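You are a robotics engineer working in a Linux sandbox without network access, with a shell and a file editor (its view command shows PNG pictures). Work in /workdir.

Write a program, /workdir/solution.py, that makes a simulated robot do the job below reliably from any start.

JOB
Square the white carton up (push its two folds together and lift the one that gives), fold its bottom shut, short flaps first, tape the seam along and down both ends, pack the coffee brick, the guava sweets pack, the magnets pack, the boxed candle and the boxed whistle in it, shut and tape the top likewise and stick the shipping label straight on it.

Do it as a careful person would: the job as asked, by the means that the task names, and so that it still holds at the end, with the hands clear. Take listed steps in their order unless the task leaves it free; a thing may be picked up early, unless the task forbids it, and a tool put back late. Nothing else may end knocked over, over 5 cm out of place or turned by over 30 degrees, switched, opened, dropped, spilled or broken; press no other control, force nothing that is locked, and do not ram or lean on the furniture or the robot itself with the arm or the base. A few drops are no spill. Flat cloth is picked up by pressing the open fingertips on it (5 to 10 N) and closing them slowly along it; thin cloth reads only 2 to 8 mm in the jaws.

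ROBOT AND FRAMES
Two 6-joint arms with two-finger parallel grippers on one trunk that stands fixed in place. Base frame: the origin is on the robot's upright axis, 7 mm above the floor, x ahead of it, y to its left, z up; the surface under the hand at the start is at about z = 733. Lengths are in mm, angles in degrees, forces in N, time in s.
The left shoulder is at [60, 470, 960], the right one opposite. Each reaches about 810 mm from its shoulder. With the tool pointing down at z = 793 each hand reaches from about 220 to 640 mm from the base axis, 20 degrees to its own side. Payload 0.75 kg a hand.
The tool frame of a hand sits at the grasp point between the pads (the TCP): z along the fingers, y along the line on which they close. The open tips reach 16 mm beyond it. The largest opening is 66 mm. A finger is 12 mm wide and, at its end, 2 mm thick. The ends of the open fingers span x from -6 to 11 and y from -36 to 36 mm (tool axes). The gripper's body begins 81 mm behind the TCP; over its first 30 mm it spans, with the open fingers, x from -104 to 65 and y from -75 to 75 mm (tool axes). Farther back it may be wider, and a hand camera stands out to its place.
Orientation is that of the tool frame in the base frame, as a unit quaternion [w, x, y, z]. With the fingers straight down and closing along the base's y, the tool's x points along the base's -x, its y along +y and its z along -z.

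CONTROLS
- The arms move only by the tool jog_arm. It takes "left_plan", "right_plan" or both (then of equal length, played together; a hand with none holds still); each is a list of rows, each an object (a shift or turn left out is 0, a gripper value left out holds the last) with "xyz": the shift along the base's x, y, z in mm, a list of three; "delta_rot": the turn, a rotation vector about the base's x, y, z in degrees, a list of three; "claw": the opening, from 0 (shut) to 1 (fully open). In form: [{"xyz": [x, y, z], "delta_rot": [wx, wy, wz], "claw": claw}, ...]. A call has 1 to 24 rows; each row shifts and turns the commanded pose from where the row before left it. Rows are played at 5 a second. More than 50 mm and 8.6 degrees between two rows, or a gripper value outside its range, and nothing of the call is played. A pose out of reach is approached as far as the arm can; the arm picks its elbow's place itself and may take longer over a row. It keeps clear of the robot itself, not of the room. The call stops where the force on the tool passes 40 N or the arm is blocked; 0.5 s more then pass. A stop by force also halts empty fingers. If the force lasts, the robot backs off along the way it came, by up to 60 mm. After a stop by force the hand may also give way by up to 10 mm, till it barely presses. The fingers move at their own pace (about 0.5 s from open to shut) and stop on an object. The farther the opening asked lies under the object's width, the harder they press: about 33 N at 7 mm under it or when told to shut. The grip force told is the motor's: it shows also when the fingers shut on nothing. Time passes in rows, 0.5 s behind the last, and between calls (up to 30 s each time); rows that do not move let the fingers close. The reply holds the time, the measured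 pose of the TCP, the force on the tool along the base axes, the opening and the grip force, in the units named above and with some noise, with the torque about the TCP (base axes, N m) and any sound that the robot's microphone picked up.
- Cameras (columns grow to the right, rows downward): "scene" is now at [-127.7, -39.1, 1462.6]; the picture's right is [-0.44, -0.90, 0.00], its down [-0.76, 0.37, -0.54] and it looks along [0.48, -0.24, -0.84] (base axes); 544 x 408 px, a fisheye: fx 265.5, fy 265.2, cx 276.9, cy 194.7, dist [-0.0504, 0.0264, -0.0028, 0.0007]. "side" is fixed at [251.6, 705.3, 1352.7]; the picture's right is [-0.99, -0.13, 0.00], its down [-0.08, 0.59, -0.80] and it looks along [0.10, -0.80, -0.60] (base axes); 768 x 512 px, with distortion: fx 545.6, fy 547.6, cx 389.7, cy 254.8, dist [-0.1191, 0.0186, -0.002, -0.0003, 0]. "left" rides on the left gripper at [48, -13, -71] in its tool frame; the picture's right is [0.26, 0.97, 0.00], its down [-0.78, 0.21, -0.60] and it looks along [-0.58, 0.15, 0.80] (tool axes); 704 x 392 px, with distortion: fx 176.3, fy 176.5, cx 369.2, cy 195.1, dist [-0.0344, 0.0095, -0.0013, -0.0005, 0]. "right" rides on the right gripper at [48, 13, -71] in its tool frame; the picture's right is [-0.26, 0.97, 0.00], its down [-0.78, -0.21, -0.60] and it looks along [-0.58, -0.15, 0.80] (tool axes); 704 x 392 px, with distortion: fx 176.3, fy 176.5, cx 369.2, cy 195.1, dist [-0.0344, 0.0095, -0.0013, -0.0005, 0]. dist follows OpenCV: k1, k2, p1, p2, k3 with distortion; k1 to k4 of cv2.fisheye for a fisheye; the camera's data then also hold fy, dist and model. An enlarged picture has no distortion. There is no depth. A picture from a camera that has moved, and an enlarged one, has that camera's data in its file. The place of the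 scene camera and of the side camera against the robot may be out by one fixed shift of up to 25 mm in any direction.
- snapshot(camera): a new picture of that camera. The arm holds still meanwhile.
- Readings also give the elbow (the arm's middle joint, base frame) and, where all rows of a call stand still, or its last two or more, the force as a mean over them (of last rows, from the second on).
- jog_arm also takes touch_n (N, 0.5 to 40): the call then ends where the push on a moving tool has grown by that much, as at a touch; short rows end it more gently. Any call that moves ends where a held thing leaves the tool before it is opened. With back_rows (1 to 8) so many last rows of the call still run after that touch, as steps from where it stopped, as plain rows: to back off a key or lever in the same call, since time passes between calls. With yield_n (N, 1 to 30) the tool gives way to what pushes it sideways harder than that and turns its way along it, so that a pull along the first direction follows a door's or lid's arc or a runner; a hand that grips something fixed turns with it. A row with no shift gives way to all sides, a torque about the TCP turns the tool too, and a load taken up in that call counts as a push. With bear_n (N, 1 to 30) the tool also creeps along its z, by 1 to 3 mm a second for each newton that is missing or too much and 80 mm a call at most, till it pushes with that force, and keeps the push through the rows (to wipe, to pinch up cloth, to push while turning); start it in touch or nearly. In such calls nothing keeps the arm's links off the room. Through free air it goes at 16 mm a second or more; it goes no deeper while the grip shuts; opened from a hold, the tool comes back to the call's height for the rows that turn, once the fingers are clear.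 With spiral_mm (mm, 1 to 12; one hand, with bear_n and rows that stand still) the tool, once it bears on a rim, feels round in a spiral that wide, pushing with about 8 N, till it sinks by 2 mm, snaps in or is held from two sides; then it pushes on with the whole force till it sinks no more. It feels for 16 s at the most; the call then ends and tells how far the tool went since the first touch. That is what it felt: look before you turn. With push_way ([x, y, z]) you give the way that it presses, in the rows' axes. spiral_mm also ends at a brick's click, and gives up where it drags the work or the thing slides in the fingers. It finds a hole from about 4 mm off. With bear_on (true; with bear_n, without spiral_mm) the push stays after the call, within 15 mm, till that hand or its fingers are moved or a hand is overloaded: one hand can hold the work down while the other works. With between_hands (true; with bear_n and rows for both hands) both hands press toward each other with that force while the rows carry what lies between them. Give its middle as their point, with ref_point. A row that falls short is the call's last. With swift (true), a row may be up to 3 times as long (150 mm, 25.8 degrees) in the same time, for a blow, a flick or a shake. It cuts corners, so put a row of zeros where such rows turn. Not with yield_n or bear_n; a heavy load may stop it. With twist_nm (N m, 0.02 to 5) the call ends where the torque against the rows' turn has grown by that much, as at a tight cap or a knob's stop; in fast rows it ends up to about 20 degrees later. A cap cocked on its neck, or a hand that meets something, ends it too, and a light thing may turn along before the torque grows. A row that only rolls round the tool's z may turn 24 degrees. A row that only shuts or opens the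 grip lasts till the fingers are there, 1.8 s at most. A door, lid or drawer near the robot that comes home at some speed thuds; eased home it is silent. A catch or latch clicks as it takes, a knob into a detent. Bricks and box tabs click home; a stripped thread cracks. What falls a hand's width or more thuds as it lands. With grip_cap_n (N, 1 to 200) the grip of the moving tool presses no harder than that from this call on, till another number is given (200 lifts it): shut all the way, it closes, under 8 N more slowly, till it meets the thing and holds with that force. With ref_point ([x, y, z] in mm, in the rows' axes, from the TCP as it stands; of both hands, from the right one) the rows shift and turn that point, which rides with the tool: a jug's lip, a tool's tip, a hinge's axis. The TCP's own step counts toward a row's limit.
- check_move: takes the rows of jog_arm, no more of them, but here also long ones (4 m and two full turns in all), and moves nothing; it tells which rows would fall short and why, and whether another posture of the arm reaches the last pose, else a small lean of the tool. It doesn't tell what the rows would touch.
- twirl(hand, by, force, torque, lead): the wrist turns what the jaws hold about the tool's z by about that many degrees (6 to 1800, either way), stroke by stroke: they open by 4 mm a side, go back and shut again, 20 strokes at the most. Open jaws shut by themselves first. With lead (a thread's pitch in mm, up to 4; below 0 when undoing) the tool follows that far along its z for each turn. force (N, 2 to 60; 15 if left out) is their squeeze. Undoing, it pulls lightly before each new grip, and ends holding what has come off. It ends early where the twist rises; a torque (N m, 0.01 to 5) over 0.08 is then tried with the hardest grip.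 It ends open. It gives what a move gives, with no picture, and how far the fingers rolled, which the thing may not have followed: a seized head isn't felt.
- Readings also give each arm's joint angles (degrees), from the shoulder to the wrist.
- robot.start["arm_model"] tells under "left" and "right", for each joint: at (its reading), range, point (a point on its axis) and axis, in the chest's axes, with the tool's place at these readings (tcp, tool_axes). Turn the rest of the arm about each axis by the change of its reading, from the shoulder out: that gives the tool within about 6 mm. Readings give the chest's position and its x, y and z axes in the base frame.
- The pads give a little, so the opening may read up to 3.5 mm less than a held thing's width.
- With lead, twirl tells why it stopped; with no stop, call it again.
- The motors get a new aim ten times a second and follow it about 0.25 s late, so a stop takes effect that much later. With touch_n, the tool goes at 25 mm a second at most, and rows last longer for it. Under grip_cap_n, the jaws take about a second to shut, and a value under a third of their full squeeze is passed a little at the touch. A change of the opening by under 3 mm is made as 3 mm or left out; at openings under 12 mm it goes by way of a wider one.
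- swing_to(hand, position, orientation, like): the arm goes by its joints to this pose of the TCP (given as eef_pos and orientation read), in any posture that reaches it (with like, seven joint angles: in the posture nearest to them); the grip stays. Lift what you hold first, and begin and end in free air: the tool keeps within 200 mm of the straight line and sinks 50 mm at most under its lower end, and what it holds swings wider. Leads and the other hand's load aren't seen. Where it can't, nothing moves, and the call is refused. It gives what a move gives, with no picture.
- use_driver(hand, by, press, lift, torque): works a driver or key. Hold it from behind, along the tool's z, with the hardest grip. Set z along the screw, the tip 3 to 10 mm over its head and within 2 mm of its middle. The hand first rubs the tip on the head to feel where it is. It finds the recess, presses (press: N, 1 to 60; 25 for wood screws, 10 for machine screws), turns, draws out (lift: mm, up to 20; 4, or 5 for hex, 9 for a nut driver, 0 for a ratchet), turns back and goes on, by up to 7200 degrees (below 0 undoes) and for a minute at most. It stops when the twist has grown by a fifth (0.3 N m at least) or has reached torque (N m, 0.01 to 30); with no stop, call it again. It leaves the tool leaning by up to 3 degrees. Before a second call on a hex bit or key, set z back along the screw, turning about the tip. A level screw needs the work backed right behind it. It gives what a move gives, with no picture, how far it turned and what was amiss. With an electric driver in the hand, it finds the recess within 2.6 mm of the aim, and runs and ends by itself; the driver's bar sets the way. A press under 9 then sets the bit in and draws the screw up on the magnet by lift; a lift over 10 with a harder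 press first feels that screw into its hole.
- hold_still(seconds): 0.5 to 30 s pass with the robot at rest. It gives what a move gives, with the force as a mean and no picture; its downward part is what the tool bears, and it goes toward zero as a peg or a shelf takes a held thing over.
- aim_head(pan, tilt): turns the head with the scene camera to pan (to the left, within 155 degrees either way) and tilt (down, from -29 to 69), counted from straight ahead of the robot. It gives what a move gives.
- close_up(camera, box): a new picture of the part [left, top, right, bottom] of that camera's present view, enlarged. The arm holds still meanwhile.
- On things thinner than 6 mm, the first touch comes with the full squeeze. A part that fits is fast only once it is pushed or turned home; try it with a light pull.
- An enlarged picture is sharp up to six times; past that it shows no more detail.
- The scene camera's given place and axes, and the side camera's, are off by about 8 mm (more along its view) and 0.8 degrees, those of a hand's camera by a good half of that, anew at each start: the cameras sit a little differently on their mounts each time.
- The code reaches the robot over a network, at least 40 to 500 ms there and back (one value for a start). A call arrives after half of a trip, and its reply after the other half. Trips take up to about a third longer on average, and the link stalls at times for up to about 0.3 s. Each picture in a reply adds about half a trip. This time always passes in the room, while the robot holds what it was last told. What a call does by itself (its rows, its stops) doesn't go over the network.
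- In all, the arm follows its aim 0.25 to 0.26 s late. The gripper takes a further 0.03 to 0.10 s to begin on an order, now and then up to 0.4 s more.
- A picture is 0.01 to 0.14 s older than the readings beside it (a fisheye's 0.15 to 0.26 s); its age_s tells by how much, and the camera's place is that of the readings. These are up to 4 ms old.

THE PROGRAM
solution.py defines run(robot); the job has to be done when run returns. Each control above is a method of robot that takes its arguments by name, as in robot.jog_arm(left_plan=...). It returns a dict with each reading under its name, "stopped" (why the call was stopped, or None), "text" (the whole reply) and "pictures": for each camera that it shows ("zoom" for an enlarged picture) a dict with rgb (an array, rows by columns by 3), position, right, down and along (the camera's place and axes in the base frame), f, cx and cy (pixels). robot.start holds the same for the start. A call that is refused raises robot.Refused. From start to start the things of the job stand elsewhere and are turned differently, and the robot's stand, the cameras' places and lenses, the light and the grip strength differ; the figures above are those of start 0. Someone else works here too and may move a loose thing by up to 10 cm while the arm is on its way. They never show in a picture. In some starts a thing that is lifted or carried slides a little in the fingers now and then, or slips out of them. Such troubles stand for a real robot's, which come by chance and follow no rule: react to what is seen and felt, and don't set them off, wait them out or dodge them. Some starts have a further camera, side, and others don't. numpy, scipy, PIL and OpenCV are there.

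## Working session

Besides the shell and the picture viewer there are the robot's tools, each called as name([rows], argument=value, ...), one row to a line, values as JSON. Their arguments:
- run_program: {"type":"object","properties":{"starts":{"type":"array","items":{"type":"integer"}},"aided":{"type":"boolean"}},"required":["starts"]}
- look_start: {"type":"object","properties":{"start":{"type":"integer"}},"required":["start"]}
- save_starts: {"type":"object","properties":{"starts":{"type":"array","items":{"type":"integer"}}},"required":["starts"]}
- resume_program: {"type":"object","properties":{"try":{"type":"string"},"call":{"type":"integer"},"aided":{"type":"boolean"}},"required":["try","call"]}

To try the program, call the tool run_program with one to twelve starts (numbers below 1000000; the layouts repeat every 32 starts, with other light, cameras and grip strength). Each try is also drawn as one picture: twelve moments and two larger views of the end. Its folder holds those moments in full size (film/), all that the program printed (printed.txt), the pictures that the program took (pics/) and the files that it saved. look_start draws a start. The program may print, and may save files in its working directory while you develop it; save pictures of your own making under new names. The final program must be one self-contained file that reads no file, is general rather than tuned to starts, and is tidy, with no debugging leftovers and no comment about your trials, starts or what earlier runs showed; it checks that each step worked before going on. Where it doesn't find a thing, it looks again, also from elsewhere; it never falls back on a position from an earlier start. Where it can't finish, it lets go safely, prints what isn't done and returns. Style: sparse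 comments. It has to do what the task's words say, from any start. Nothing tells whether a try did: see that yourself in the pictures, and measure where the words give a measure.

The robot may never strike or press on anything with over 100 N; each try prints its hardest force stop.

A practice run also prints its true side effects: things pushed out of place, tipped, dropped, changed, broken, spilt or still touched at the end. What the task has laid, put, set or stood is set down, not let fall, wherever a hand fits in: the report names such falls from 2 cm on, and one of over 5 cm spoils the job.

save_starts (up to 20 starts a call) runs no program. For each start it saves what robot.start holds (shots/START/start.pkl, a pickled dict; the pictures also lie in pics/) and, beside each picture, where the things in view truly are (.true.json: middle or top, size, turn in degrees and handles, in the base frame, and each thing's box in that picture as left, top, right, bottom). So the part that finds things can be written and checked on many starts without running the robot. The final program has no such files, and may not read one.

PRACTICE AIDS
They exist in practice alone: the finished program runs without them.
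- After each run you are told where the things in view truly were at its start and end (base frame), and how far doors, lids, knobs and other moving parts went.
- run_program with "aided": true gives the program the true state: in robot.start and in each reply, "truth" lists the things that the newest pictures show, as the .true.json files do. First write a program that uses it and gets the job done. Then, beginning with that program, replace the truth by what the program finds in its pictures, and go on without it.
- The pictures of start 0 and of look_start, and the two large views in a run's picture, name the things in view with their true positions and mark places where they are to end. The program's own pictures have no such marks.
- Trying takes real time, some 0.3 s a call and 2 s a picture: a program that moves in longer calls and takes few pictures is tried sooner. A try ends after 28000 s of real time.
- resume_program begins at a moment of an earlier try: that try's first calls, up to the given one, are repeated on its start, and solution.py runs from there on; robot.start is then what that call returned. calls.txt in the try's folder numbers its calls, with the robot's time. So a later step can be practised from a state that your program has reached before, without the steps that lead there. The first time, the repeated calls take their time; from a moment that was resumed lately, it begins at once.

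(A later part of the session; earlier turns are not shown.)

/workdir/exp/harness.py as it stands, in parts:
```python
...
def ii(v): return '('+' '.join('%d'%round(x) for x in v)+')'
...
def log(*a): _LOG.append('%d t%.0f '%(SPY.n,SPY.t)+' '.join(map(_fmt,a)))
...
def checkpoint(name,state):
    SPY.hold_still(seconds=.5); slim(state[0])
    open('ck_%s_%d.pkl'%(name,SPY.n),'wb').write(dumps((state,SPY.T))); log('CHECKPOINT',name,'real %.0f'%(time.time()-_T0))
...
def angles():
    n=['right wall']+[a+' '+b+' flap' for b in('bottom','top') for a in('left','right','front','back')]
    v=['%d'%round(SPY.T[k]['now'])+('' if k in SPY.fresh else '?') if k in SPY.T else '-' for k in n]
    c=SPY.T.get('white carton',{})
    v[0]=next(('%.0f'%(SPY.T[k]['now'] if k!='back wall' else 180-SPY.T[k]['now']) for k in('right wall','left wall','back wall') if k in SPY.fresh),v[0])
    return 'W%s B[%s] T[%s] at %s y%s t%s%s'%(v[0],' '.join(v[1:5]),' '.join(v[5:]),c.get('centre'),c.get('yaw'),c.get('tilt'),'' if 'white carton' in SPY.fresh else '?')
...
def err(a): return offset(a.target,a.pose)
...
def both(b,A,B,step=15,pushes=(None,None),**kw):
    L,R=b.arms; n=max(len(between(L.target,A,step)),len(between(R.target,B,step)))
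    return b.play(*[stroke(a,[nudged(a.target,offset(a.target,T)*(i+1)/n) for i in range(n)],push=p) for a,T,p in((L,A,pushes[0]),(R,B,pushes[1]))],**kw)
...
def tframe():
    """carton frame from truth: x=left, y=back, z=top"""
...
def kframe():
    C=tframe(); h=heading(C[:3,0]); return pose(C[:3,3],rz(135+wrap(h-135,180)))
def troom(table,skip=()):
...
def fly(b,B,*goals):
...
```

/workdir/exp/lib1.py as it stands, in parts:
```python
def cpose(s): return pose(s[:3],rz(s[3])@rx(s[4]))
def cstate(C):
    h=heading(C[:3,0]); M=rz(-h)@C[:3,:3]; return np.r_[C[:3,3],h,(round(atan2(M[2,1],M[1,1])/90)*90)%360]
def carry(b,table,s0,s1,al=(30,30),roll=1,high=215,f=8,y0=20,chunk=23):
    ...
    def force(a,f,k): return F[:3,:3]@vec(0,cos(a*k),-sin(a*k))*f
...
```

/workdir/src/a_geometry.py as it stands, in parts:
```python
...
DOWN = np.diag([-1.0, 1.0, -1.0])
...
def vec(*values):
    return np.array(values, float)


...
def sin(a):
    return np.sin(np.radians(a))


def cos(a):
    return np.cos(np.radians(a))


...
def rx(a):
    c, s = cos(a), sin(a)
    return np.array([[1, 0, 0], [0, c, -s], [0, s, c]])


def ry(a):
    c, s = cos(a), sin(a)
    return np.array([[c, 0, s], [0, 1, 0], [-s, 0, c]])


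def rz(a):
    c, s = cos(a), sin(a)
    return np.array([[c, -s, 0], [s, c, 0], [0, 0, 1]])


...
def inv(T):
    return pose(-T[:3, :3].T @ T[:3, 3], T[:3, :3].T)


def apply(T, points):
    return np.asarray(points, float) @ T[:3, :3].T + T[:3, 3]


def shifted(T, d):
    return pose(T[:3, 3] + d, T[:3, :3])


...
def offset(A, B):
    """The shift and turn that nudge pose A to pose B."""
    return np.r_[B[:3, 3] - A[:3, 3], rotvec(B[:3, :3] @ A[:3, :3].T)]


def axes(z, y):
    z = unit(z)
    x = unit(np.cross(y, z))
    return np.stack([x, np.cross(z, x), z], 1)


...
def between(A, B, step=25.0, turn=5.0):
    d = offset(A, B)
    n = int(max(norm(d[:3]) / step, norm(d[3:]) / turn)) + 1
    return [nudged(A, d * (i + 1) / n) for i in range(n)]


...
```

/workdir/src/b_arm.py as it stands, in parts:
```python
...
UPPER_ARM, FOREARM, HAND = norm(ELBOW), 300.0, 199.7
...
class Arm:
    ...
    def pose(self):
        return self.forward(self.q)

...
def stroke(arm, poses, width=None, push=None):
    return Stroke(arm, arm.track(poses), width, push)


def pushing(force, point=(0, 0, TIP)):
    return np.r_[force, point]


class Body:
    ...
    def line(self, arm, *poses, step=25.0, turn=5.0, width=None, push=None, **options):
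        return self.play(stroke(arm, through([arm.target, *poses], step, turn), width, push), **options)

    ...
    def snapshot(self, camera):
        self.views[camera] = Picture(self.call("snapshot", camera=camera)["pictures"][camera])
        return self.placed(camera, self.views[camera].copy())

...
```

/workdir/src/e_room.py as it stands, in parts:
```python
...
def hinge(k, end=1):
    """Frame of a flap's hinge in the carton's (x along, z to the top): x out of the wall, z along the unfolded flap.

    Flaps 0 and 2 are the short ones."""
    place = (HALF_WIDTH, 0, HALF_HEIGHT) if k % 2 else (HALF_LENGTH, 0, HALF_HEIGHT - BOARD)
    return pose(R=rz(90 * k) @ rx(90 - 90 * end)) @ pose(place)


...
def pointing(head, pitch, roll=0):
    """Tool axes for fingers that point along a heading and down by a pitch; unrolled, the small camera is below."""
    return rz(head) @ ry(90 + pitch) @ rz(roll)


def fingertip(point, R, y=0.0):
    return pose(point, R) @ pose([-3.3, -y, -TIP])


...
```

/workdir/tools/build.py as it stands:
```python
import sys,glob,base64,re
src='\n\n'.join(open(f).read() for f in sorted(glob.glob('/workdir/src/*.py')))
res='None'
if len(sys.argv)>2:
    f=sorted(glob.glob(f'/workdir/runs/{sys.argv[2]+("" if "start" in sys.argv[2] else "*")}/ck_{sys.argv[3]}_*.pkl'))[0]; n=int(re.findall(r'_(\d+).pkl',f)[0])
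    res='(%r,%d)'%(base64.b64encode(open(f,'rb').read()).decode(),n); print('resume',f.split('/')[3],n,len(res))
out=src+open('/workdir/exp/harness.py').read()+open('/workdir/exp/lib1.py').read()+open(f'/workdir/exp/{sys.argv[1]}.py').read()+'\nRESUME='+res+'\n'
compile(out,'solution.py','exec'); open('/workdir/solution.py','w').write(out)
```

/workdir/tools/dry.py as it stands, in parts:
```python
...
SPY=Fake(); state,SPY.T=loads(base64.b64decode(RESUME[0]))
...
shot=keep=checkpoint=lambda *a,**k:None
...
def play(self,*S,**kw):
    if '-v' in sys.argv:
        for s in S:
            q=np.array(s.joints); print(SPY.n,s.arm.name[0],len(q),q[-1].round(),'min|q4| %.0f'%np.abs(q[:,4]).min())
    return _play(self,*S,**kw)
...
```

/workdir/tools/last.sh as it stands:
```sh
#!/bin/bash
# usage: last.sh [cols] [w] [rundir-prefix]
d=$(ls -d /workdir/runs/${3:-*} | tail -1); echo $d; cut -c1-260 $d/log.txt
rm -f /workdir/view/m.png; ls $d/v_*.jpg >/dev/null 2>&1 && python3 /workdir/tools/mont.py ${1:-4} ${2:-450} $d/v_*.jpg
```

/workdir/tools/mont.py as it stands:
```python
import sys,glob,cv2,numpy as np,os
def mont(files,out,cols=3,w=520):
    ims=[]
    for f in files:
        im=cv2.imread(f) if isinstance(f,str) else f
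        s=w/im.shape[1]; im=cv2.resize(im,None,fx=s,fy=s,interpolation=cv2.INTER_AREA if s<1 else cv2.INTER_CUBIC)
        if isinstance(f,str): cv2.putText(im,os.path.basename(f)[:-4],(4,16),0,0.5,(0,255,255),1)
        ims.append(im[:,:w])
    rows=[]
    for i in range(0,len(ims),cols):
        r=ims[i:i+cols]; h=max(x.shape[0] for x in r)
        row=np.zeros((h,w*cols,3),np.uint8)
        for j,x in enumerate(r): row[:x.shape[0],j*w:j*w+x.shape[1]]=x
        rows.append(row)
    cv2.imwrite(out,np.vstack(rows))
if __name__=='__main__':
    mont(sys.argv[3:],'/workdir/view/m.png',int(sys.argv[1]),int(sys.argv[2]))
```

```bash
cd /workdir && tools/last.sh 4 450
```

```text
/workdir/runs/051_start22
42 t92 up W2 B[0 0 0? 0] (1 131 3) (1 -304 10) d 435 (-7 6 9) (3 0 -3)
43 t95 pushed W2 B[0 0 0? 0] (-2 114 3) (2 -295 10) d 408 (-4 6 4) (3 -1 -1)
44 t96 a1 f17 W2 B[0 0 0? 0] (-1 113 3) (2 -294 10) d 407 (8 12 0) (0 -19 0)
45 t98 a14 f17 W13 B[0 0 0? 0] (-1 113 3) (-2 -290 42) d 405 (4 14 -2) (-2 -19 -3)
46 t101 a35 f10 W36 B[0 0 0? 0] (-2 115 3) (-2 -262 103) d 390 (3 3 6) (0 -10 1)
47 t103 a72 f6 W75 B[0 0 0? 0] (-2 116 4) (-3 -171 167) d 330 (4 0 8) (-5 -6 3)
48 t106 down W17 B[0 0 0? 0] (-2 116 4) (-2 -309 43) d 427 (4 0 10) (2 1 1)
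50 t111 straddle W11 B[0 0 0? 0] (-2 116 4) (0 -281 16) d 398 (4 1 10) (-4 -9 4)
51 t114 a45 f3 W44 B[0 0 0? 0] (0 121 3) (-2 -234 103) d 369 (-4 5 6) (-2 -2 -4)
52 t116 a68 f4 W66 B[0 0 0? 0] (0 120 4) (0 -183 141) d 333 (1 1 10) (-4 -7 2)
53 t119 a84 f10 W83 B[0 0 0? 0] (0 121 4) (0 -143 152) d 303 (-2 2 9) (-4 -8 8)
55 t123 a97 f10 W96 B[0 0 0? 0] (0 185 105) (-1 -105 151) d 294 (7 -3 -3) (-5 -5 7)
56 t125 a92 f10 W91 B[0 0 0? 0] (0 185 106) (-1 -120 152) d 309 (5 -4 -2) (7 3 6)
57 t125 choose left (40, 10, -30, 0) 12.39
62 t142 fold 70 W90 B[74 0 0 0] T[0? 0 0? 0?] (432 -45 824) h86 z(0 90 0) e (-1 0 -1) (0 -4 -4) F (-4 7 4) (5 1 6)
63 t144 fold 85 W90 B[83 0 0 0] T[0? 0 0? 0?] (438 -46 824) h84 z(0 90 0) e (-1 -1 -1) (0 -4 -4) F (-4 6 4) (6 1 4)
64 t145 fold 100 W88 B[83 0 0 0] T[0? 0 0? 0?] (451 -46 824) h77 z(0 90 0) e (-1 0 0) (0 -5 -4) F (-3 5 2) (3 1 5)
66 t150 back W87 B[44 0 0? 0] T[0? 0 0? 0] (453 -46 824) h76 z(0 90 0) e (0 1 0) (0 -5 -4) F (2 -2 -6) (4 1 2)
68 t153 released W85 B[44 0 0? 0] T[0? 0 0? 0] (452 -47 825) h76 z(0 89 -1) e (0 1 -1) (-1 0 -1) F (1 -2 -6) (0 0 -3)
69 t154 CHECKPOINT one real 96
76 t176 touch W85 B[44 0 -2? 0] T[0 0 0? 0?] (454 -50 825) h76 z(0 89 -1) e (3 2 -1) (2 -1 -1) F (-4 6 3) (-3 -5 4)
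77 t178 squeeze W90 B[44 0 -2? 0] T[0 0 0? 0?] (452 -53 825) h76 z(0 90 0) e (1 -1 -1) (1 1 -1) F (-1 13 3) (-7 -12 1)
78 t180 0 W87  [-0. -5. -2. -2.  1.  1.] [129.  30.   0.] [-121.   30.   -1.] [ 8. -6.  6.] [-7. -6.  3.]
79 t182 6 W87  [-1. -4.  0. -2.  0. -0.] [129.  29.   1.] [-120.   30.   -1.] [ 6. -4.  7.] [-7. -4. -2.]
80 t184 12 W85  [ -79.   18. -127.   -1.  -39.   -4.] [104. 152.  79.] [-129.  154.  100.] [-3. -3.  5.] [-3.  0. -5.]
80 t184 
 line 970, in main|carry(b,table,cstate(tframe() if SPY.fresh else C),s1,chunk=6,y0=30)|
 line 904, in carry|if SPY.fresh and norm(d)>50: raise Failed('lost')|<run_path>.Failed: lost
80 t184 END real 122
```

```bash
cd /workdir && cat > exp/e20.py <<'EOF'
def main(robot,st):
    b,table=st; L,R=b.arms
    s1=vec(385,-70,table+137,108,180)
    for k in range(3):
        b.snapshot('scene'); s0=cstate(tframe()); log('state',s0)
        if s0[4]==180: break
        try: carry(b,table,s0,s1,chunk=[0,9,12,15,18,21,26],y0=30)
        except Failed as e:
            log(e); both(b,shifted(L.target,[0,70,40]),shifted(R.target,[0,-70,40]))
    shot(b,'c','scene',s1[:3],600)
    checkpoint('up',(b,table))
EOF
python3 tools/build.py e20 051_start22 one && python3 tools/dry.py | head -3
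```

```text
resume 051_start22 69 27495
dry ok
 45
 calls
```

resume_program(try="051_start22", call=69, aided=true)

```text
start 22: the program ran to its end; ended at 234 s after 37 calls; force stops 0; side effects: none; picture: runs/052_start22/film.png
truly, at the start (base frame, mm): white carton middle [428.0, -30.0, 738.0], turned -93.0 degrees; coffee brick middle [273.0, 204.0, 754.0], turned -102.0 degrees; white carton inside top [383.0, -27.0, 824.0], turned -93.0 degrees; guava sweets pack middle [392.0, 288.0, 751.0], turned 140.0 degrees; magnets pack middle [436.0, 171.0, 748.0], turned 114.0 degrees; boxed candle middle [539.0, 291.0, 755.0], turned -97.0 degrees; boxed whistle middle [613.0, 75.0, 753.0], turned -148.0 degrees; shipping label middle [666.0, -241.0, 811.0], turned -82.0 degrees; white carton back wall middle [420.0, -199.0, 747.0], turned to 178.0 degrees (shut 90.0, open 0.0); white carton back bottom flap middle [326.0, -195.0, 747.0], turned to 0.0 degrees (shut 90.0, open 0.0); white carton back top flap middle [514.0, -204.0, 747.0], turned to 0.0 degrees (shut 90.0, open 0.0); white carton front bottom flap middle [334.0, -25.0, 738.0], turned to 0.0 degrees (shut 90.0, open 0.0); white carton left wall middle [430.0, 6.0, 744.0], turned to 2.0 degrees (shut 90.0, open 0.0); white carton left bottom flap middle [340.0, 10.0, 744.0], turned to 0.0 degrees (shut 90.0, open 0.0); white carton front top flap middle [522.0, -34.0, 738.0], turned to 0.0 degrees (shut 90.0, open 0.0); white carton left top flap middle [519.0, 1.0, 744.0], turned to 0.0 degrees (shut 90.0, open 0.0)
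truly, at the end (base frame, mm): white carton middle [302.0, -76.0, 872.0], turned -41.0 degrees; coffee brick middle [273.0, 204.0, 754.0], turned -102.0 degrees; white carton inside top [359.0, -10.0, 917.0], turned -41.0 degrees; guava sweets pack middle [392.0, 288.0, 751.0], turned 140.0 degrees; magnets pack middle [436.0, 171.0, 748.0], turned 114.0 degrees; boxed candle middle [539.0, 291.0, 755.0], turned -97.0 degrees; boxed whistle middle [623.0, 80.0, 753.0], turned -139.0 degrees; shipping label middle [666.0, -241.0, 811.0], turned -82.0 degrees; white carton left bottom flap middle [297.0, 36.0, 952.0], turned to 40.5 degrees (shut 90.0, open 0.0); white carton back bottom flap middle [439.0, 30.0, 966.0], turned to 1.1 degrees (shut 90.0, open 0.0); white carton right bottom flap middle [462.0, -102.0, 962.0], turned to 1.4 degrees (shut 90.0, open 0.0); white carton left wall middle [280.0, 58.0, 872.0], turned to 78.6 degrees (shut 90.0, open 0.0); white carton back wall middle [440.0, 31.0, 872.0], turned to 101.4 degrees (shut 90.0, open 0.0); white carton right wall middle [463.0, -103.0, 872.0], turned to 78.6 degrees (shut 90.0, open 0.0); white carton front bottom flap middle [299.0, -80.0, 966.0], turned to -7.2 degrees (shut 90.0, open 0.0); white carton left top flap middle [280.0, 58.0, 782.0], turned to 0.1 degrees (shut 90.0, open 0.0)
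truly, parts that move: white carton back wall turns from 90 (shut) to 0 (open) degrees: 178 at the start, 83.7 to 178 on the way, 101.4 at the end; white carton back bottom flap turns from 90 (shut) to 0 (open) degrees: 0 at the start, 0 to 1.1 on the way, 1.1 at the end; white carton back top flap turns from 90 (shut) to 0 (open) degrees: 0 at the start, 0 to 0.4 on the way, 0.4 at the end; white carton front bottom flap turns from 90 (shut) to 0 (open) degrees: 0 at the start, -7.7 to 0.1 on the way, -7.2 at the end; white carton left wall turns from 90 (shut) to 0 (open) degrees: 2 at the start, 2 to 96.3 on the way, 78.6 at the end; white carton left bottom flap turns from 90 (shut) to 0 (open) degrees: 0 at the start, 0 to 83.3 on the way, 40.5 at the end; white carton front top flap turns from 90 (shut) to 0 (open) degrees: 0 at the start, 0 to 0.8 on the way, 0.8 at the end; white carton left top flap turns from 90 (shut) to 0 (open) degrees: 0 at the start, 0 to 0.1 on the way, 0.1 at the end
```

```bash
cd /workdir && tools/last.sh 4 450
```

```text
/workdir/runs/052_start22
70 t154 state [452.  -47.1 824.8  76.1  90. ]
77 t176 touch W85 B[44 0 -2? 0] T[0 0? 1? 0] (453 -50 825) h76 z(0 89 -1) e (3 3 -1) (0 -1 -1) F (-4 5 3) (-3 -5 2)
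78 t178 squeeze W90 B[44 0 -2? 0] T[0 0? 1? 0] (451 -53 825) h76 z(0 89 -1) e (0 -1 -1) (0 1 0) F (-1 11 2) (-5 -11 2)
79 t181 0 W87  [-2. -5. -1. -3.  1.  1.] [128.  30.   1.] [-121.   30.   -2.] [ 7. -5.  3.] [-6. -5. -0.]
80 t182 9 W87  [-1. -5. -0. -2.  0.  0.] [128.  29.   1.] [-120.   30.   -2.] [ 6. -3.  7.] [-7. -5. -0.]
81 t184 12 W87  [-1. -5.  1. -2.  0.  0.] [129.  28.   2.] [-120.   30.   -1.] [ 5. -2.  8.] [-7. -4. -0.]
82 t186 15 W83  [ -86.   28. -127.    2.  -39.    4.] [ 82. 154.  98.] [-153.  154.   85.] [-4. -3.  5.] [-2. -0. -6.]
82 t186 lost
84 t188 state [335.8 -29.6 825.4  94.5  90. ]
87 t197 touch W84 B[40 0 -2? 1] T[0 0? 1? 0] (338 -31 825) h95 z(0 89 -1) e (2 3 1) (1 -2 -3) F (-2 8 6) (-2 -6 -2)
88 t199 squeeze W90 B[40 0 -2? 1] T[0 0? 1? 0] (337 -34 825) h95 z(0 90 0) e (0 0 1) (-1 1 -2) F (-1 10 0) (-1 -11 -4)
89 t202 0 W87  [-0. -2.  0. -2. -1.  1.] [126.  33.  -0.] [-122.   28.   -3.] [ 7. -7.  1.] [-8. -5. -1.]
90 t203 9 W87  [ 1. -3.  1. -2. -1.  1.] [127.  32.  -0.] [-122.   29.   -2.] [ 8. -7.  2.] [-8. -4. -1.]
91 t205 12 W88  [ 1. -3. -1. -0. -1.  1.] [127.  31.  -0.] [-121.   29.   -2.] [ 9. -6.  3.] [-11.  -3.  -4.]
92 t207 15 W83  [-25.   5. -81.   4. -16.   9.] [104. 122.   2.] [-133.  102.  -30.] [ 1. -4.  1.] [-0. -2. -4.]
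92 t207 lost
94 t209 state [334.2 -43.7 871.5 109.5  90. ]
98 t220 TEXT ["left hand out of reach, approached as far as the arm can: row 1 (row 1: the arm would meet the robot's body; short by 3.0 mm and 0.0 degrees)"]
98 t220 touch W83 B[40 0 -2? 1] T[0 0 1? 0?] (334 -44 871) h109 z(0 64 -26) e (0 0 0) (0 0 0) F (-1 3 3) (-2 -1 2)
99 t221 squeeze W89 B[40 0 -2? 1] T[0 0 1? 0?] (340 -48 871) h111 z(0 65 -25) e (0 -2 2) (3 0 -1) F (-5 15 4) (3 -12 -3)
100 t224 0 W86  [  6.  -2.   0. -10.  22.   1.] [127.  30. -17.] [-123.   25.  -17.] [10. -6.  4.] [-9. -3. -0.]
101 t226 9 W86  [  6.  -3.  -0. -10.  22.   2.] [127.  30. -15.] [-122.   25.  -18.] [11. -5.  4.] [-10.  -3.   0.]
102 t228 12 W80  [ -3.  -6. -15. -15.  21.   4.] [120.  54. -36.] [-124.   26.  -18.] [ 8. -3.  5.] [-7. -5. -1.]
103 t229 15 W78  [ 10.  18. -64. -11.  22.  16.] [ 99.  55. -84.] [-125.  -10.  -91.] [ 3. -2.  1.] [ 2. -6. -1.]
103 t229 lost
106 t233 CHECKPOINT up real 80
106 t233 END real 80
```

```bash
cd /workdir
cat > exp/e21.py <<'EOF'
def main(robot,st):
    b,table=st; L,R=b.arms
    for pitch,roll,w,dh in((30,0,66,-30),(10,0,66,0),(0,0,66,0),(30,0,0,0),(30,0,40,0)):
        b.snapshot('scene'); K=kframe(); f=10
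        def h(a,off=0,z=0,t=0): return shifted(K,[-t*1.5,t,z])@pose(R=rz(t))@fingertip([a.side*(126+off),0,10],pointing(90+90*a.side,pitch,roll))
        if dh: fly(b,troom(table),*[(a,[h(a,30),h(a),h(a,0,50)],w) for a in b.arms])
        b.play(*[stroke(a,between(a.target,h(a,25)),w) for a in b.arms]); both(b,h(L),h(R),5,learn=False)
        def go(S): b.play(*[stroke(a,[h(a,0,*s) for s in S],push=[pushing(-f*a.side*(K[:3,:3]@rz(s[1]))[:,0]) for s in S]) for a in b.arms])
        def rep(t):
            C=tframe(); log(t,angles()[:4],ii(C[:3,3]),*[ii(apply(inv(C)@a.pose,[3.3,0,16])) for a in b.arms],*[ii(a.force@K[:3,:3]) for a in b.arms],L.width,R.width)
        go([(0,0)]*2)
        if dh: go([(0,t) for t in np.linspace(0,dh,10)])
        rep((pitch,roll,w))
        go([(z,dh) for z in np.linspace(0,30,6)]); rep('up'); go([(z,dh) for z in np.linspace(30,0,6)])
        both(b,h(L,25,0,dh),h(R,25,0,dh),8)
    checkpoint('up',(b,table))
EOF
python3 tools/build.py e21 052_start22 up && python3 tools/dry.py | head -3
```

```text
resume 052_start22 106 27504
  File "solution.py", line 968, in main
    if dh: fly(b,troom(table),*[(a,[h(a,30),h(a),h(a,0,50)],w) for a in b.arms])
  File "solution.py", line 876, in fly
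```

resume_program(try="052_start22", call=106, aided=true)

```text
start 22: the program crashed; ended at 234 s after 0 calls; force stops 0; side effects: none; picture: runs/053_start22/film.png
truly, at the start (base frame, mm): white carton middle [428.0, -30.0, 738.0], turned -93.0 degrees; coffee brick middle [273.0, 204.0, 754.0], turned -102.0 degrees; white carton inside top [383.0, -27.0, 824.0], turned -93.0 degrees; guava sweets pack middle [392.0, 288.0, 751.0], turned 140.0 degrees; magnets pack middle [436.0, 171.0, 748.0], turned 114.0 degrees; boxed candle middle [539.0, 291.0, 755.0], turned -97.0 degrees; boxed whistle middle [613.0, 75.0, 753.0], turned -148.0 degrees; shipping label middle [666.0, -241.0, 811.0], turned -82.0 degrees; white carton back wall middle [420.0, -199.0, 747.0], turned to 178.0 degrees (shut 90.0, open 0.0); white carton back bottom flap middle [326.0, -195.0, 747.0], turned to 0.0 degrees (shut 90.0, open 0.0); white carton back top flap middle [514.0, -204.0, 747.0], turned to 0.0 degrees (shut 90.0, open 0.0); white carton front bottom flap middle [334.0, -25.0, 738.0], turned to 0.0 degrees (shut 90.0, open 0.0); white carton left wall middle [430.0, 6.0, 744.0], turned to 2.0 degrees (shut 90.0, open 0.0); white carton left bottom flap middle [340.0, 10.0, 744.0], turned to 0.0 degrees (shut 90.0, open 0.0); white carton front top flap middle [522.0, -34.0, 738.0], turned to 0.0 degrees (shut 90.0, open 0.0); white carton left top flap middle [519.0, 1.0, 744.0], turned to 0.0 degrees (shut 90.0, open 0.0)
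truly, at the end (base frame, mm): white carton middle [302.0, -76.0, 872.0], turned -41.0 degrees; coffee brick middle [273.0, 204.0, 754.0], turned -102.0 degrees; white carton inside top [359.0, -10.0, 917.0], turned -41.0 degrees; guava sweets pack middle [392.0, 288.0, 751.0], turned 140.0 degrees; magnets pack middle [436.0, 171.0, 748.0], turned 114.0 degrees; boxed candle middle [539.0, 291.0, 755.0], turned -97.0 degrees; boxed whistle middle [623.0, 80.0, 753.0], turned -139.0 degrees; shipping label middle [666.0, -241.0, 811.0], turned -82.0 degrees; white carton left bottom flap middle [297.0, 36.0, 952.0], turned to 40.5 degrees (shut 90.0, open 0.0); white carton back bottom flap middle [439.0, 30.0, 966.0], turned to 1.1 degrees (shut 90.0, open 0.0); white carton right bottom flap middle [462.0, -102.0, 962.0], turned to 1.4 degrees (shut 90.0, open 0.0); white carton left wall middle [280.0, 58.0, 872.0], turned to 78.6 degrees (shut 90.0, open 0.0); white carton back wall middle [440.0, 31.0, 872.0], turned to 101.4 degrees (shut 90.0, open 0.0); white carton right wall middle [463.0, -103.0, 872.0], turned to 78.6 degrees (shut 90.0, open 0.0); white carton front bottom flap middle [299.0, -80.0, 966.0], turned to -7.2 degrees (shut 90.0, open 0.0); white carton left top flap middle [280.0, 58.0, 782.0], turned to 0.1 degrees (shut 90.0, open 0.0)
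truly, parts that move: white carton back wall turns from 90 (shut) to 0 (open) degrees: 178 at the start, 90.1 to 178 on the way, 101.4 at the end; white carton back bottom flap turns from 90 (shut) to 0 (open) degrees: 0 at the start, 0 to 1.1 on the way, 1.1 at the end; white carton back top flap turns from 90 (shut) to 0 (open) degrees: 0 at the start, 0 to 0.4 on the way, 0.4 at the end; white carton front bottom flap turns from 90 (shut) to 0 (open) degrees: 0 at the start, -7.7 to 0 on the way, -7.2 at the end; white carton left wall turns from 90 (shut) to 0 (open) degrees: 2 at the start, 2 to 89.9 on the way, 78.6 at the end; white carton left bottom flap turns from 90 (shut) to 0 (open) degrees: 0 at the start, 0 to 44.4 on the way, 40.5 at the end; white carton front top flap turns from 90 (shut) to 0 (open) degrees: 0 at the start, 0 to 0.8 on the way, 0.8 at the end; white carton left top flap turns from 90 (shut) to 0 (open) degrees: 0 at the start, 0 to 0.1 on the way, 0.1 at the end
Traceback (most recent call last):
  File "solution.py", line 3
    (
    ^
SyntaxError: '(' was never closed
```

```bash
cd /workdir && tools/last.sh 4 450
```

```text
/workdir/runs/053_start22cut: /workdir/runs/053_start22/log.txt: No such file or directory
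```

```bash
cd /workdir && sed -i 's/for pitch,roll,w,dh in(.*/for pitch,roll,w,dh in((30,0,66,.1),(10,0,66,0),(0,0,66,0),(30,0,0,0),(30,0,40,0)):/' exp/e21.py && python3 tools/build.py e21 032_start1 up && python3 tools/dry.py | tail -5
```

```text
resume 032_start1 94 27619
dry ok
 32
 calls
```

resume_program(try="032_start1", call=94, aided=true)

```text
start 1: the program ran to its end; ended at 201 s after 11 calls; force stops 0; side effects: none; picture: runs/054_start1/film.png
truly, at the start (base frame, mm): white carton middle [433.0, -7.0, 745.0], turned -100.0 degrees; coffee brick middle [365.0, 309.0, 761.0], turned -56.0 degrees; white carton inside top [389.0, 1.0, 831.0], turned -100.0 degrees; guava sweets pack middle [524.0, 325.0, 758.0], turned 149.0 degrees; magnets pack middle [521.0, 165.0, 755.0], turned 177.0 degrees; boxed candle middle [633.0, 269.0, 762.0], turned 73.0 degrees; boxed whistle middle [641.0, 83.0, 760.0], turned -138.0 degrees; shipping label middle [708.0, -240.0, 818.0], turned -105.0 degrees; white carton back bottom flap middle [311.0, -158.0, 754.0], turned to 0.0 degrees (shut 90.0, open 0.0); white carton left bottom flap middle [350.0, 43.0, 752.0], turned to 0.0 degrees (shut 90.0, open 0.0); white carton right bottom flap middle [309.0, -193.0, 748.0], turned to -0.0 degrees (shut 90.0, open 0.0); white carton left wall middle [438.0, 28.0, 752.0], turned to 2.0 degrees (shut 90.0, open 0.0); white carton front bottom flap middle [340.0, 9.0, 745.0], turned to 0.0 degrees (shut 90.0, open 0.0); white carton back wall middle [404.0, -174.0, 754.0], turned to 178.0 degrees (shut 90.0, open 0.0); white carton right wall middle [398.0, -209.0, 748.0], turned to 2.0 degrees (shut 90.0, open 0.0); white carton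 left top flap middle [527.0, 13.0, 752.0], turned to 0.0 degrees (shut 90.0, open 0.0)
truly, at the end (base frame, mm): white carton middle [464.0, -79.0, 879.0], turned -40.0 degrees; coffee brick middle [363.0, 320.0, 761.0], turned -57.0 degrees; white carton inside top [520.0, -12.0, 924.0], turned -40.0 degrees; guava sweets pack middle [524.0, 325.0, 758.0], turned 149.0 degrees; magnets pack middle [519.0, 182.0, 755.0], turned 173.0 degrees; boxed candle middle [633.0, 269.0, 762.0], turned 73.0 degrees; boxed whistle middle [662.0, 82.0, 760.0], turned -129.0 degrees; shipping label middle [708.0, -240.0, 818.0], turned -105.0 degrees; white carton right wall middle [635.0, -120.0, 879.0], turned to 65.1 degrees (shut 90.0, open 0.0); white carton left wall middle [449.0, 38.0, 879.0], turned to 65.1 degrees (shut 90.0, open 0.0); white carton right bottom flap middle [635.0, -120.0, 969.0], turned to -0.0 degrees (shut 90.0, open 0.0); white carton left bottom flap middle [458.0, 20.0, 964.0], turned to 27.5 degrees (shut 90.0, open 0.0); white carton right top flap middle [635.0, -120.0, 789.0], turned to 0.0 degrees (shut 90.0, open 0.0); white carton back wall middle [620.0, -3.0, 879.0], turned to 114.9 degrees (shut 90.0, open 0.0); white carton left top flap middle [449.0, 38.0, 789.0], turned to 0.0 degrees (shut 90.0, open 0.0); white carton back bottom flap middle [621.0, -3.0, 973.0], turned to -1.1 degrees (shut 90.0, open 0.0)
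truly, parts that move: white carton back bottom flap turns from 90 (shut) to 0 (open) degrees: 0 at the start, -1.1 to 0 on the way, -1.1 at the end; white carton left bottom flap turns from 90 (shut) to 0 (open) degrees: 0 at the start, 0 to 46.7 on the way, 27.5 at the end; white carton right bottom flap turns from 90 (shut) to 0 (open) degrees: -0 at the start, -0 to -0 on the way, -0 at the end; white carton left wall turns from 90 (shut) to 0 (open) degrees: 2 at the start, 2 to 81.4 on the way, 65.1 at the end; white carton front bottom flap turns from 90 (shut) to 0 (open) degrees: 0 at the start, -13.2 to 0 on the way, -13.2 at the end; white carton back wall turns from 90 (shut) to 0 (open) degrees: 178 at the start, 98.6 to 178 on the way, 114.9 at the end; white carton right wall turns from 90 (shut) to 0 (open) degrees: 2 at the start, 2 to 81.4 on the way, 65.1 at the end; white carton left top flap turns from 90 (shut) to 0 (open) degrees: 0 at the start, 0 to 0 on the way, 0 at the end
<run_path>.Failed: the right arm does not reach
```

```bash
cd /workdir && tools/last.sh 4 450
```

```text
/workdir/runs/054_start1
101 t195 (30, 0, 66) W62  (541 -42 879) (82 74 -15) (-88 -63 -14) (0 -2 -1) (-1 3 2) 66.00 66.00
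102 t197 up W62  (541 -41 879) (81 74 -41) (-86 -65 -34) (1 1 -3) (0 -1 -3) 66.00 66.00
105 t201 
 line 969, in main|b.play(*[stroke(a,between(a.target,h(a,25)),w) for a in b.arms]); both(b,h(L),h(R),5,learn=False)|
 line 273, in stroke|return Stroke(arm, arm.track(poses), width, push)|
 line 261, in __init__|raise Failed(f"the {arm.name} arm does not reach")|<run_path>.Failed: the right arm does not reach
105 t201 END real 21
```

```bash
cd /workdir && cat > exp/e22.py <<'EOF'
def main(robot,st):
    b,table=st; L,R=b.arms
    for al,tau in((30,20),(30,50),(12,50),(12,90),(30,90)):
        b.snapshot('scene'); s0=cstate(tframe()); f=10
        def h(a,off=0,z=0): return shifted(cpose(s0),z*Z)@pose([0,25,0],rx(tau))@fingertip([a.side*(126+off),0,0],axes([-a.side*cos(al),0,sin(al)],a.side*Y))
        fly(b,troom(table),*[(a,[h(a,25),h(a),h(a,0,50)],66) for a in b.arms])
        both(b,h(L),h(R),5,learn=False)
        def go(S): b.play(*[stroke(a,[h(a,0,s) for s in S],push=pushing(-f*a.side*cpose(s0)[:3,0])) for a in b.arms])
        def rep(t):
            C=tframe(); log(t,angles()[:4],ii(C[:3,3]),*[ii(apply(inv(C)@a.pose,[3.3,0,16])) for a in b.arms],*[ii(a.force) for a in b.arms],ii(L.q))
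        rep('t'); go([0]*2)
        go(np.linspace(0,20,5)); rep((al,tau)); go(np.linspace(20,0,5))
        both(b,h(L,25),h(R,25),8)
EOF
python3 tools/build.py e22 051_start22 one && python3 tools/dry.py | tail -5
```

```text
resume 051_start22 69 27495
dry ok
 33
 calls
```

resume_program(try="051_start22", call=69, aided=true)

```text
start 22: the program ran to its end; ended at 240 s after 39 calls; force stops 0; side effects: none; picture: runs/055_start22/film.png
truly, at the start (base frame, mm): white carton middle [428.0, -30.0, 738.0], turned -93.0 degrees; coffee brick middle [273.0, 204.0, 754.0], turned -102.0 degrees; white carton inside top [383.0, -27.0, 824.0], turned -93.0 degrees; guava sweets pack middle [392.0, 288.0, 751.0], turned 140.0 degrees; magnets pack middle [436.0, 171.0, 748.0], turned 114.0 degrees; boxed candle middle [539.0, 291.0, 755.0], turned -97.0 degrees; boxed whistle middle [613.0, 75.0, 753.0], turned -148.0 degrees; shipping label middle [666.0, -241.0, 811.0], turned -82.0 degrees; white carton back wall middle [420.0, -199.0, 747.0], turned to 178.0 degrees (shut 90.0, open 0.0); white carton back bottom flap middle [326.0, -195.0, 747.0], turned to 0.0 degrees (shut 90.0, open 0.0); white carton back top flap middle [514.0, -204.0, 747.0], turned to 0.0 degrees (shut 90.0, open 0.0); white carton front bottom flap middle [334.0, -25.0, 738.0], turned to 0.0 degrees (shut 90.0, open 0.0); white carton left wall middle [430.0, 6.0, 744.0], turned to 2.0 degrees (shut 90.0, open 0.0); white carton left bottom flap middle [340.0, 10.0, 744.0], turned to 0.0 degrees (shut 90.0, open 0.0); white carton front top flap middle [522.0, -34.0, 738.0], turned to 0.0 degrees (shut 90.0, open 0.0); white carton left top flap middle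 [519.0, 1.0, 744.0], turned to 0.0 degrees (shut 90.0, open 0.0)
truly, at the end (base frame, mm): white carton middle [449.0, -53.0, 740.0], turned -99.0 degrees; coffee brick middle [273.0, 204.0, 754.0], turned -102.0 degrees; white carton inside top [408.0, -47.0, 828.0], turned -99.0 degrees; guava sweets pack middle [392.0, 288.0, 751.0], turned 140.0 degrees; magnets pack middle [436.0, 171.0, 748.0], turned 114.0 degrees; boxed candle middle [539.0, 291.0, 755.0], turned -97.0 degrees; boxed whistle middle [623.0, 80.0, 753.0], turned -139.0 degrees; shipping label middle [666.0, -241.0, 811.0], turned -82.0 degrees; white carton left wall middle [469.0, 54.0, 826.0], turned to 81.3 degrees (shut 90.0, open 0.0); white carton right wall middle [432.0, -186.0, 825.0], turned to 81.3 degrees (shut 90.0, open 0.0); white carton left top flap middle [558.0, 40.0, 822.0], turned to 0.1 degrees (shut 90.0, open 0.0); white carton right bottom flap middle [343.0, -173.0, 829.0], turned to -0.0 degrees (shut 90.0, open 0.0); white carton left bottom flap middle [387.0, 38.0, 825.0], turned to 42.5 degrees (shut 90.0, open 0.0); white carton right top flap middle [521.0, -200.0, 821.0], turned to -0.0 degrees (shut 90.0, open 0.0); white carton back wall middle [452.0, -79.0, 911.0], turned to 98.7 degrees (shut 90.0, open 0.0); white carton back bottom flap middle [359.0, -65.0, 915.0], turned to 0.2 degrees (shut 90.0, open 0.0)
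truly, parts that move: white carton back wall turns from 90 (shut) to 0 (open) degrees: 178 at the start, 90.9 to 178 on the way, 98.7 at the end; white carton back bottom flap turns from 90 (shut) to 0 (open) degrees: 0 at the start, 0 to 0.2 on the way, 0.2 at the end; white carton back top flap turns from 90 (shut) to 0 (open) degrees: 0 at the start, 0 to 0.1 on the way, 0.1 at the end; white carton front bottom flap turns from 90 (shut) to 0 (open) degrees: 0 at the start, -12.1 to 0 on the way, -12.1 at the end; white carton left wall turns from 90 (shut) to 0 (open) degrees: 2 at the start, 2 to 89.1 on the way, 81.3 at the end; white carton left bottom flap turns from 90 (shut) to 0 (open) degrees: 0 at the start, 0 to 44.8 on the way, 42.5 at the end; white carton front top flap turns from 90 (shut) to 0 (open) degrees: 0 at the start, 0 to 0.8 on the way, 0.8 at the end; white carton left top flap turns from 90 (shut) to 0 (open) degrees: 0 at the start, 0 to 0.1 on the way, 0.1 at the end
```

```bash
cd /workdir && tools/last.sh 4 450
```

```text
/workdir/runs/055_start22
76 t174 t W85  (452 -50 825) (132 27 2) (-124 24 -2) (-4 4 3) (-3 -4 3) (27 43 104 -58 -60 -44)
78 t178 (30, 20) W86  (450 -52 842) (129 27 2) (-121 24 -1) (7 7 -7) (1 -7 -6) (27 41 104 -60 -59 -43)
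83 t189 t W84  (450 -56 825) (130 26 0) (-124 23 -1) (-4 4 3) (-5 -3 3) (27 39 97 -81 -50 3)
85 t192 (30, 50) W77  (453 -59 853) (121 41 -5) (-119 -2 -7) (7 5 -2) (1 -7 -5) (28 37 97 -83 -50 6)
90 t204 t W83  (453 -57 825) (128 27 -1) (-124 25 -2) (-5 3 3) (-3 -2 2) (24 48 91 -79 -68 0)
92 t208 (12, 50) W84  (450 -60 842) (126 28 0) (-121 25 -3) (7 6 -7) (3 -8 -5) (25 46 92 -79 -68 1)
97 t218 t W84  (451 -62 825) (127 25 0) (-126 25 -1) (-5 3 3) (-4 -1 3) (24 49 85 -87 -70 46)
99 t222 (12, 90) W83  (449 -65 842) (126 27 -1) (-121 25 -2) (10 3 -5) (2 -6 -6) (25 48 86 -88 -70 49)
104 t233 t W83  (449 -65 825) (128 27 -1) (-125 24 0) (-5 4 1) (-4 -2 1) (27 42 84 -106 -58 63)
106 t236 (30, 90) W76  (454 -68 846) (120 44 -9) (-122 9 -7) (6 5 -2) (-3 -8 -5) (28 40 83 -106 -59 66)
108 t240 END real 86
```

```bash
cd /workdir
ls -t view | head -40; cat exp/e8.py; sed -n 1,76p exp/lib0.py | grep -n -i "gun\|grip" | head
```

```text
cal.pkl
reg.pkl
def main(robot,st):
    b,table=st or begin(robot)
    L,R=b.arms
    b.snapshot('scene')
    g=SPY.T['red tape gun']; G=pose([*g['centre'][:2],table],rz(g['yaw'])); log(g)
    W=pose([*SPY.T['left wall']['centre'][:2],table+24],rz(SPY.T['white carton']['yaw']+90))
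    grasp=pose([-44,-17,15],ry(-5)@DOWN)@pose([-3.5,0,-6.6])
    goto(b,(R,shifted(G@grasp,90*Z)),width=50); b.line(R,G@grasp,step=15); b.settle(R)
    log(R.q); b.grip(R,0,grip_cap_n=15); R.load=(4,apply(inv(grasp),[20,-5,25]))
    b.line(R,nudged(G@grasp,vec(0,0,190,0,-25,0)),step=15); b.grip(R,0,grip_cap_n=200); b.snapshot('scene'); gun(R)
    grasp=pose([-44,-17,15],ry(-36)@DOWN)@pose([-3.5,0,-6.6])
    ROLLER=vec(141,-52,29)
    def at(x,z,lean): return W@pose([x,0,z],axes(-Y,X)@rz(-lean))@pose(-ROLLER)@grasp
    goto(b,(R,at(20,70,-11)),(L,W@pose([-20,78,80],rx(-35)@rz(-90)@DOWN)))
    b.play(stroke(R,between(R.target,at(20,20,-11),10)),stroke(L,between(L.target,shifted(L.target,-80*Z),10)))
    b.play(stroke(L,[L.target],push=pushing(-8*Z))); b.snapshot('left'); log(err(L),L.force)
    checkpoint('above',(b,table,grasp,W))
    for lean,d in((-11,12),(-45,10),(15,12)):
        b.line(R,at(20,25,lean)); b.line(R,at(20,-d,lean),step=5,learn=False); SPY.hold_still(seconds=1); b.snapshot('scene'); gun(R,'press%d'%lean)
        b.line(R,at(-30,-d,lean),step=4,learn=False); gun(R,'drag'); shot(b,'drag%d'%lean,'left',apply(W,[-20,0,0]),70)
        b.line(R,at(-30,20,lean),step=6,learn=False); gun(R,'up'); shot(b,'up%d'%lean,'left',apply(W,[-20,0,0]),70)
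```

```bash
cd /workdir && ls runs/00[4-9]*/v_* runs/01[0-6]*/v_* 2>/dev/null | tr '\n' ' '; ls runs/00*/kp_* | tr '\n' ' ' | cut -c1-900
```

```text
runs/008_start25/v_0035_flat.jpg runs/008_start25/v_0040_l.jpg runs/008_start25/v_0041_r.jpg runs/008_start25/v_0043_touch.jpg runs/008_start25/v_0047_a14.jpg runs/008_start25/v_0051_a50.jpg runs/008_start25/v_0054_a90.jpg runs/008_start25/v_0061_end.jpg runs/009_start4/v_0.jpg runs/009_start4/v_1.jpg runs/009_start4/v_2.jpg runs/009_start4/v_3.jpg runs/009_start4/v_4.jpg runs/009_start4/v_5.jpg runs/010_start4/v_0043_grip.jpg runs/010_start4/v_0045_lift.jpg runs/010_start4/v_0053_above.jpg runs/010_start4/v_0054_above.jpg runs/010_start4/v_0061_press.jpg runs/010_start4/v_0065_x460.jpg runs/010_start4/v_0069_x370.jpg runs/010_start4/v_0074_lean45.jpg runs/010_start4/v_0076_lean55.jpg runs/012_start4/v_0039_grip.jpg runs/012_start4/v_0041_lift.jpg runs/012_start4/v_0051_above.jpg runs/012_start4/v_0052_above.jpg runs/012_start4/v_0059_press.jpg runs/012_start4/v_0063_x400.jpg runs/012_start4/v_0067_x310.jpg runs/012_start4/v_0072_lean45.jpg runs/012_start4/v_0074_lean55.jpg runs/013_start4/v_0070_rolled.jpg runs/013_start4/v_0072_up.jpg runs/013_start4/v_0079_up-11.jpg runs/015_start1/v_0054_drag-11.jpg runs/015_start1/v_0056_up-11.jpg runs/016_start1/v_0052_a90.jpg runs/016_start1/v_0057_rel90.jpg runs/016_start1/v_0062_rel105.jpg runs/016_start1/v_0067_rel120.jpg runs/016_start1/v_0072_rel135.jpg runs/008_start25/kp_0033_scenes.pkl runs/009_start4/kp_0032_scenes.pkl runs/009_start4/kp_0040_gun.pkl runs/009_start4/kp_0045_gun.pkl runs/009_start4/kp_0049_gun.pkl runs/009_start4/kp_0053_gun.pkl runs/009_start4/kp_0057_gun.pkl runs/009_start4/kp_0061_gun.pkl 
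```

```bash
cd /workdir && python3 tools/mont.py 3 560 runs/009_start4/v_{0,2,4}.jpg runs/012_start4/v_0052_above.jpg runs/012_start4/v_0059_press.jpg runs/015_start1/v_0056_up-11.jpg
```

```text
(no output)
```

View /workdir/view/m.png

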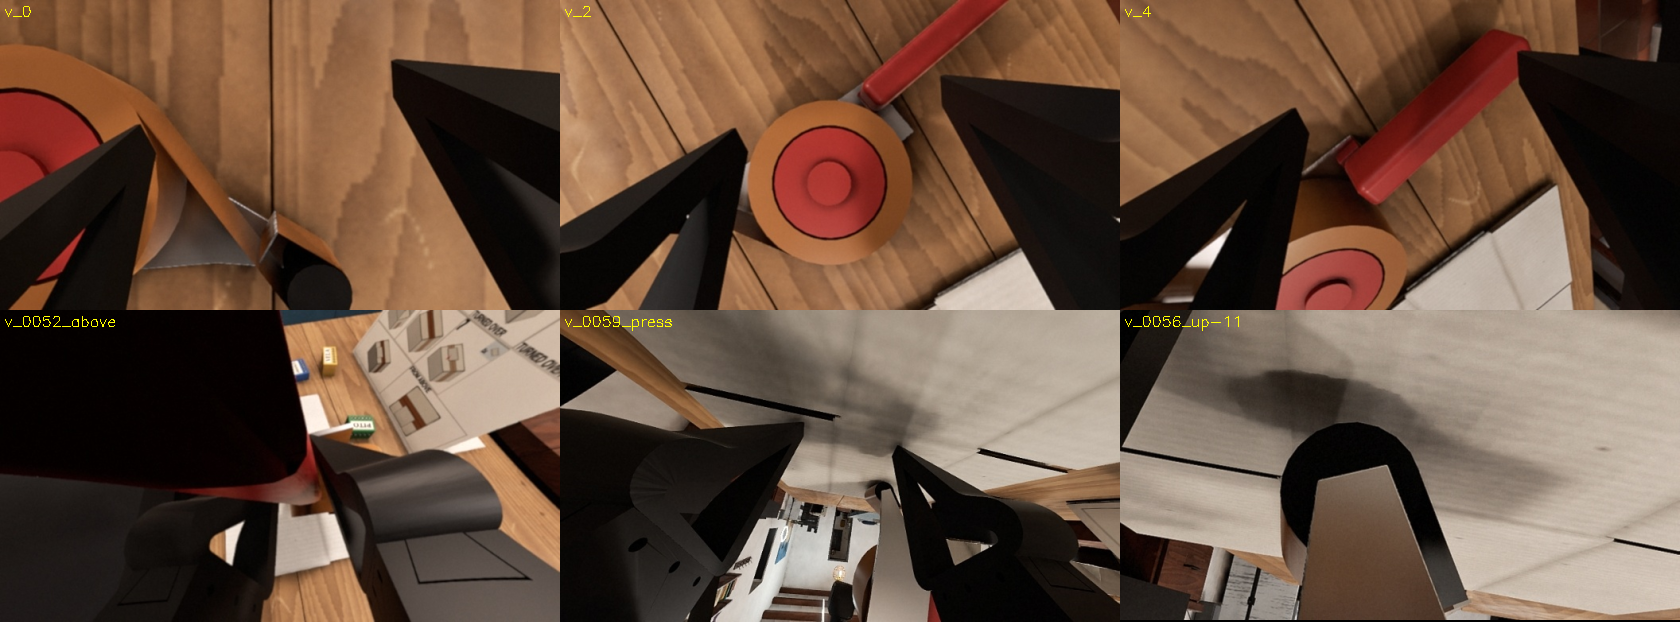

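```bash
cd /workdir && cat >> exp/lib1.py <<'EOF'
def flaps(b,table):
    L,R=b.arms; b.snapshot('scene'); K=kframe()@pose([0,0,46.5]); mid=K[:3,3]
    def rep(t): log(t,angles().split(' at')[0],ii(offset(K,kframe()@pose([0,0,46.5]))[[0,1,2,5]]),'e',ii(err(L)[:3]),ii(err(R)[:3]),'F',ii(L.force),ii(R.force),L.width)
    def on(k,a,r,off=0,s=0): return apply(pose([0,0,-46.5])@hinge(k)@pose(R=ry(-a)),[2+off,s,r])
    LR=rx(-8)@rz(-90)@DOWN
    def rs(a,off=0): return K@fingertip(on(2,a,55,off),pointing(0,38))
    def ls(a,off=0): return K@fingertip(on(0,a,68,off,-15),LR,33)
    def lc(x,z,y=-15): return K@fingertip([x,y,z],LR)
    fly(b,troom(table),(L,[shifted(ls(0,15),50*Z),ls(0),ls(90),lc(0,-20)],66),(R,[rs(0,30),rs(0),rs(90)],0))
    both(b,ls(0,15),rs(0,15),10)
    A=np.linspace(0,88,16); b.play(stroke(L,[ls(a) for a in A]),stroke(R,[rs(a) for a in A]),learn=False); rep('88')
    for a in(100,112,90): b.line(R,rs(a),step=4,learn=False); rep(a)
    b.play(stroke(L,between(L.target,lc(8,-18),5),50),learn=False); rep('in')
    b.play(stroke(L,between(L.target,lc(0,-14),4),66),learn=False); rep('wedge'); shot(b,'w','scene',mid,400)
    b.line(R,shifted(rs(90),K[:3,:3]@vec(-50,0,50)),shifted(rs(90),K[:3,:3]@vec(-110,0,90))); rep('R off')
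    def rl(a,off=0): return K@fingertip(on(1,a,62,off,75),pointing(np.interp(a,[0,90],[-45,-20]),30))
    fly(b,troom(table),(R,[rl(0,30),rl(0),rl(45),rl(90)],0))
    b.line(R,rl(0,8)); b.play(stroke(R,[rl(a) for a in np.linspace(0,55,12)]),learn=False); rep('near 55'); shot(b,'n','scene',mid,400)
    b.play(stroke(L,between(L.target,lc(0,130,-25),15)),stroke(R,[rl(a) for a in [55]*4+list(np.linspace(55,90,8))]),learn=False); rep('near 90')
    def lf(a,off=0): return K@fingertip(on(3,a,55,off,45),pointing(180,50),33)
    fly(b,troom(table),(L,[shifted(lf(0,20),70*Z),lf(0),lf(45),lf(90)],66))
    b.line(L,lf(0,20)); b.play(stroke(L,[lf(a) for a in np.linspace(-8,92,18)]),learn=False); rep('far')
    b.line(R,shifted(rl(90),K[:3,:3]@vec(-40,0,80))); rep('shut'); shot(b,'s','scene',mid,400)
    return K
EOF
cat > exp/e23.py <<'EOF'
def main(robot,st):
    b,table=st; L,R=b.arms
    s1=vec(410,-70,table+137,110,180)
    b.snapshot('scene'); carry(b,table,cstate(tframe()),s1,al=(8,8),chunk=12,y0=30)
    checkpoint('up',(b,table))
    if not SPY.fresh: globals()['tframe']=lambda:cpose(s1)
    K=flaps(b,table)
    checkpoint('shut',(b,table,K))
EOF
python3 tools/build.py e23 051_start22 one && python3 tools/dry.py | tail -8
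```

```text
resume 051_start22 69 27495
    K=flaps(b,table)
  File "solution.py", line 971, in flaps
    fly(b,troom(table),(L,[shifted(ls(0,15),50*Z),ls(0),ls(90),lc(0,-20)],66),(R,[rs(0,30),rs(0),rs(90)],0))
  File "solution.py", line 876, in fly
    if q is None: raise Failed(f'{a.name} no entry {[len(a.postures(T)) for T in P]}')
Failed: left no entry [0, 0, 0, 0]

['12 t0 36 W85? [ 37.  25. -49.   8. -88. -25.] [ 93.  45. -72.] [-125.   53.   56.] [-2. -6.  2.] [-0. -3. -0.]', '14 t0 free W85? B[44? 0? 0? 0?] T[0? 0? 0? 0?] (447 -45 825) h80 z(0 87 -3) e (0 0 0) (0 0 0) F (1 -2 -6) (0 0 -3)']
```

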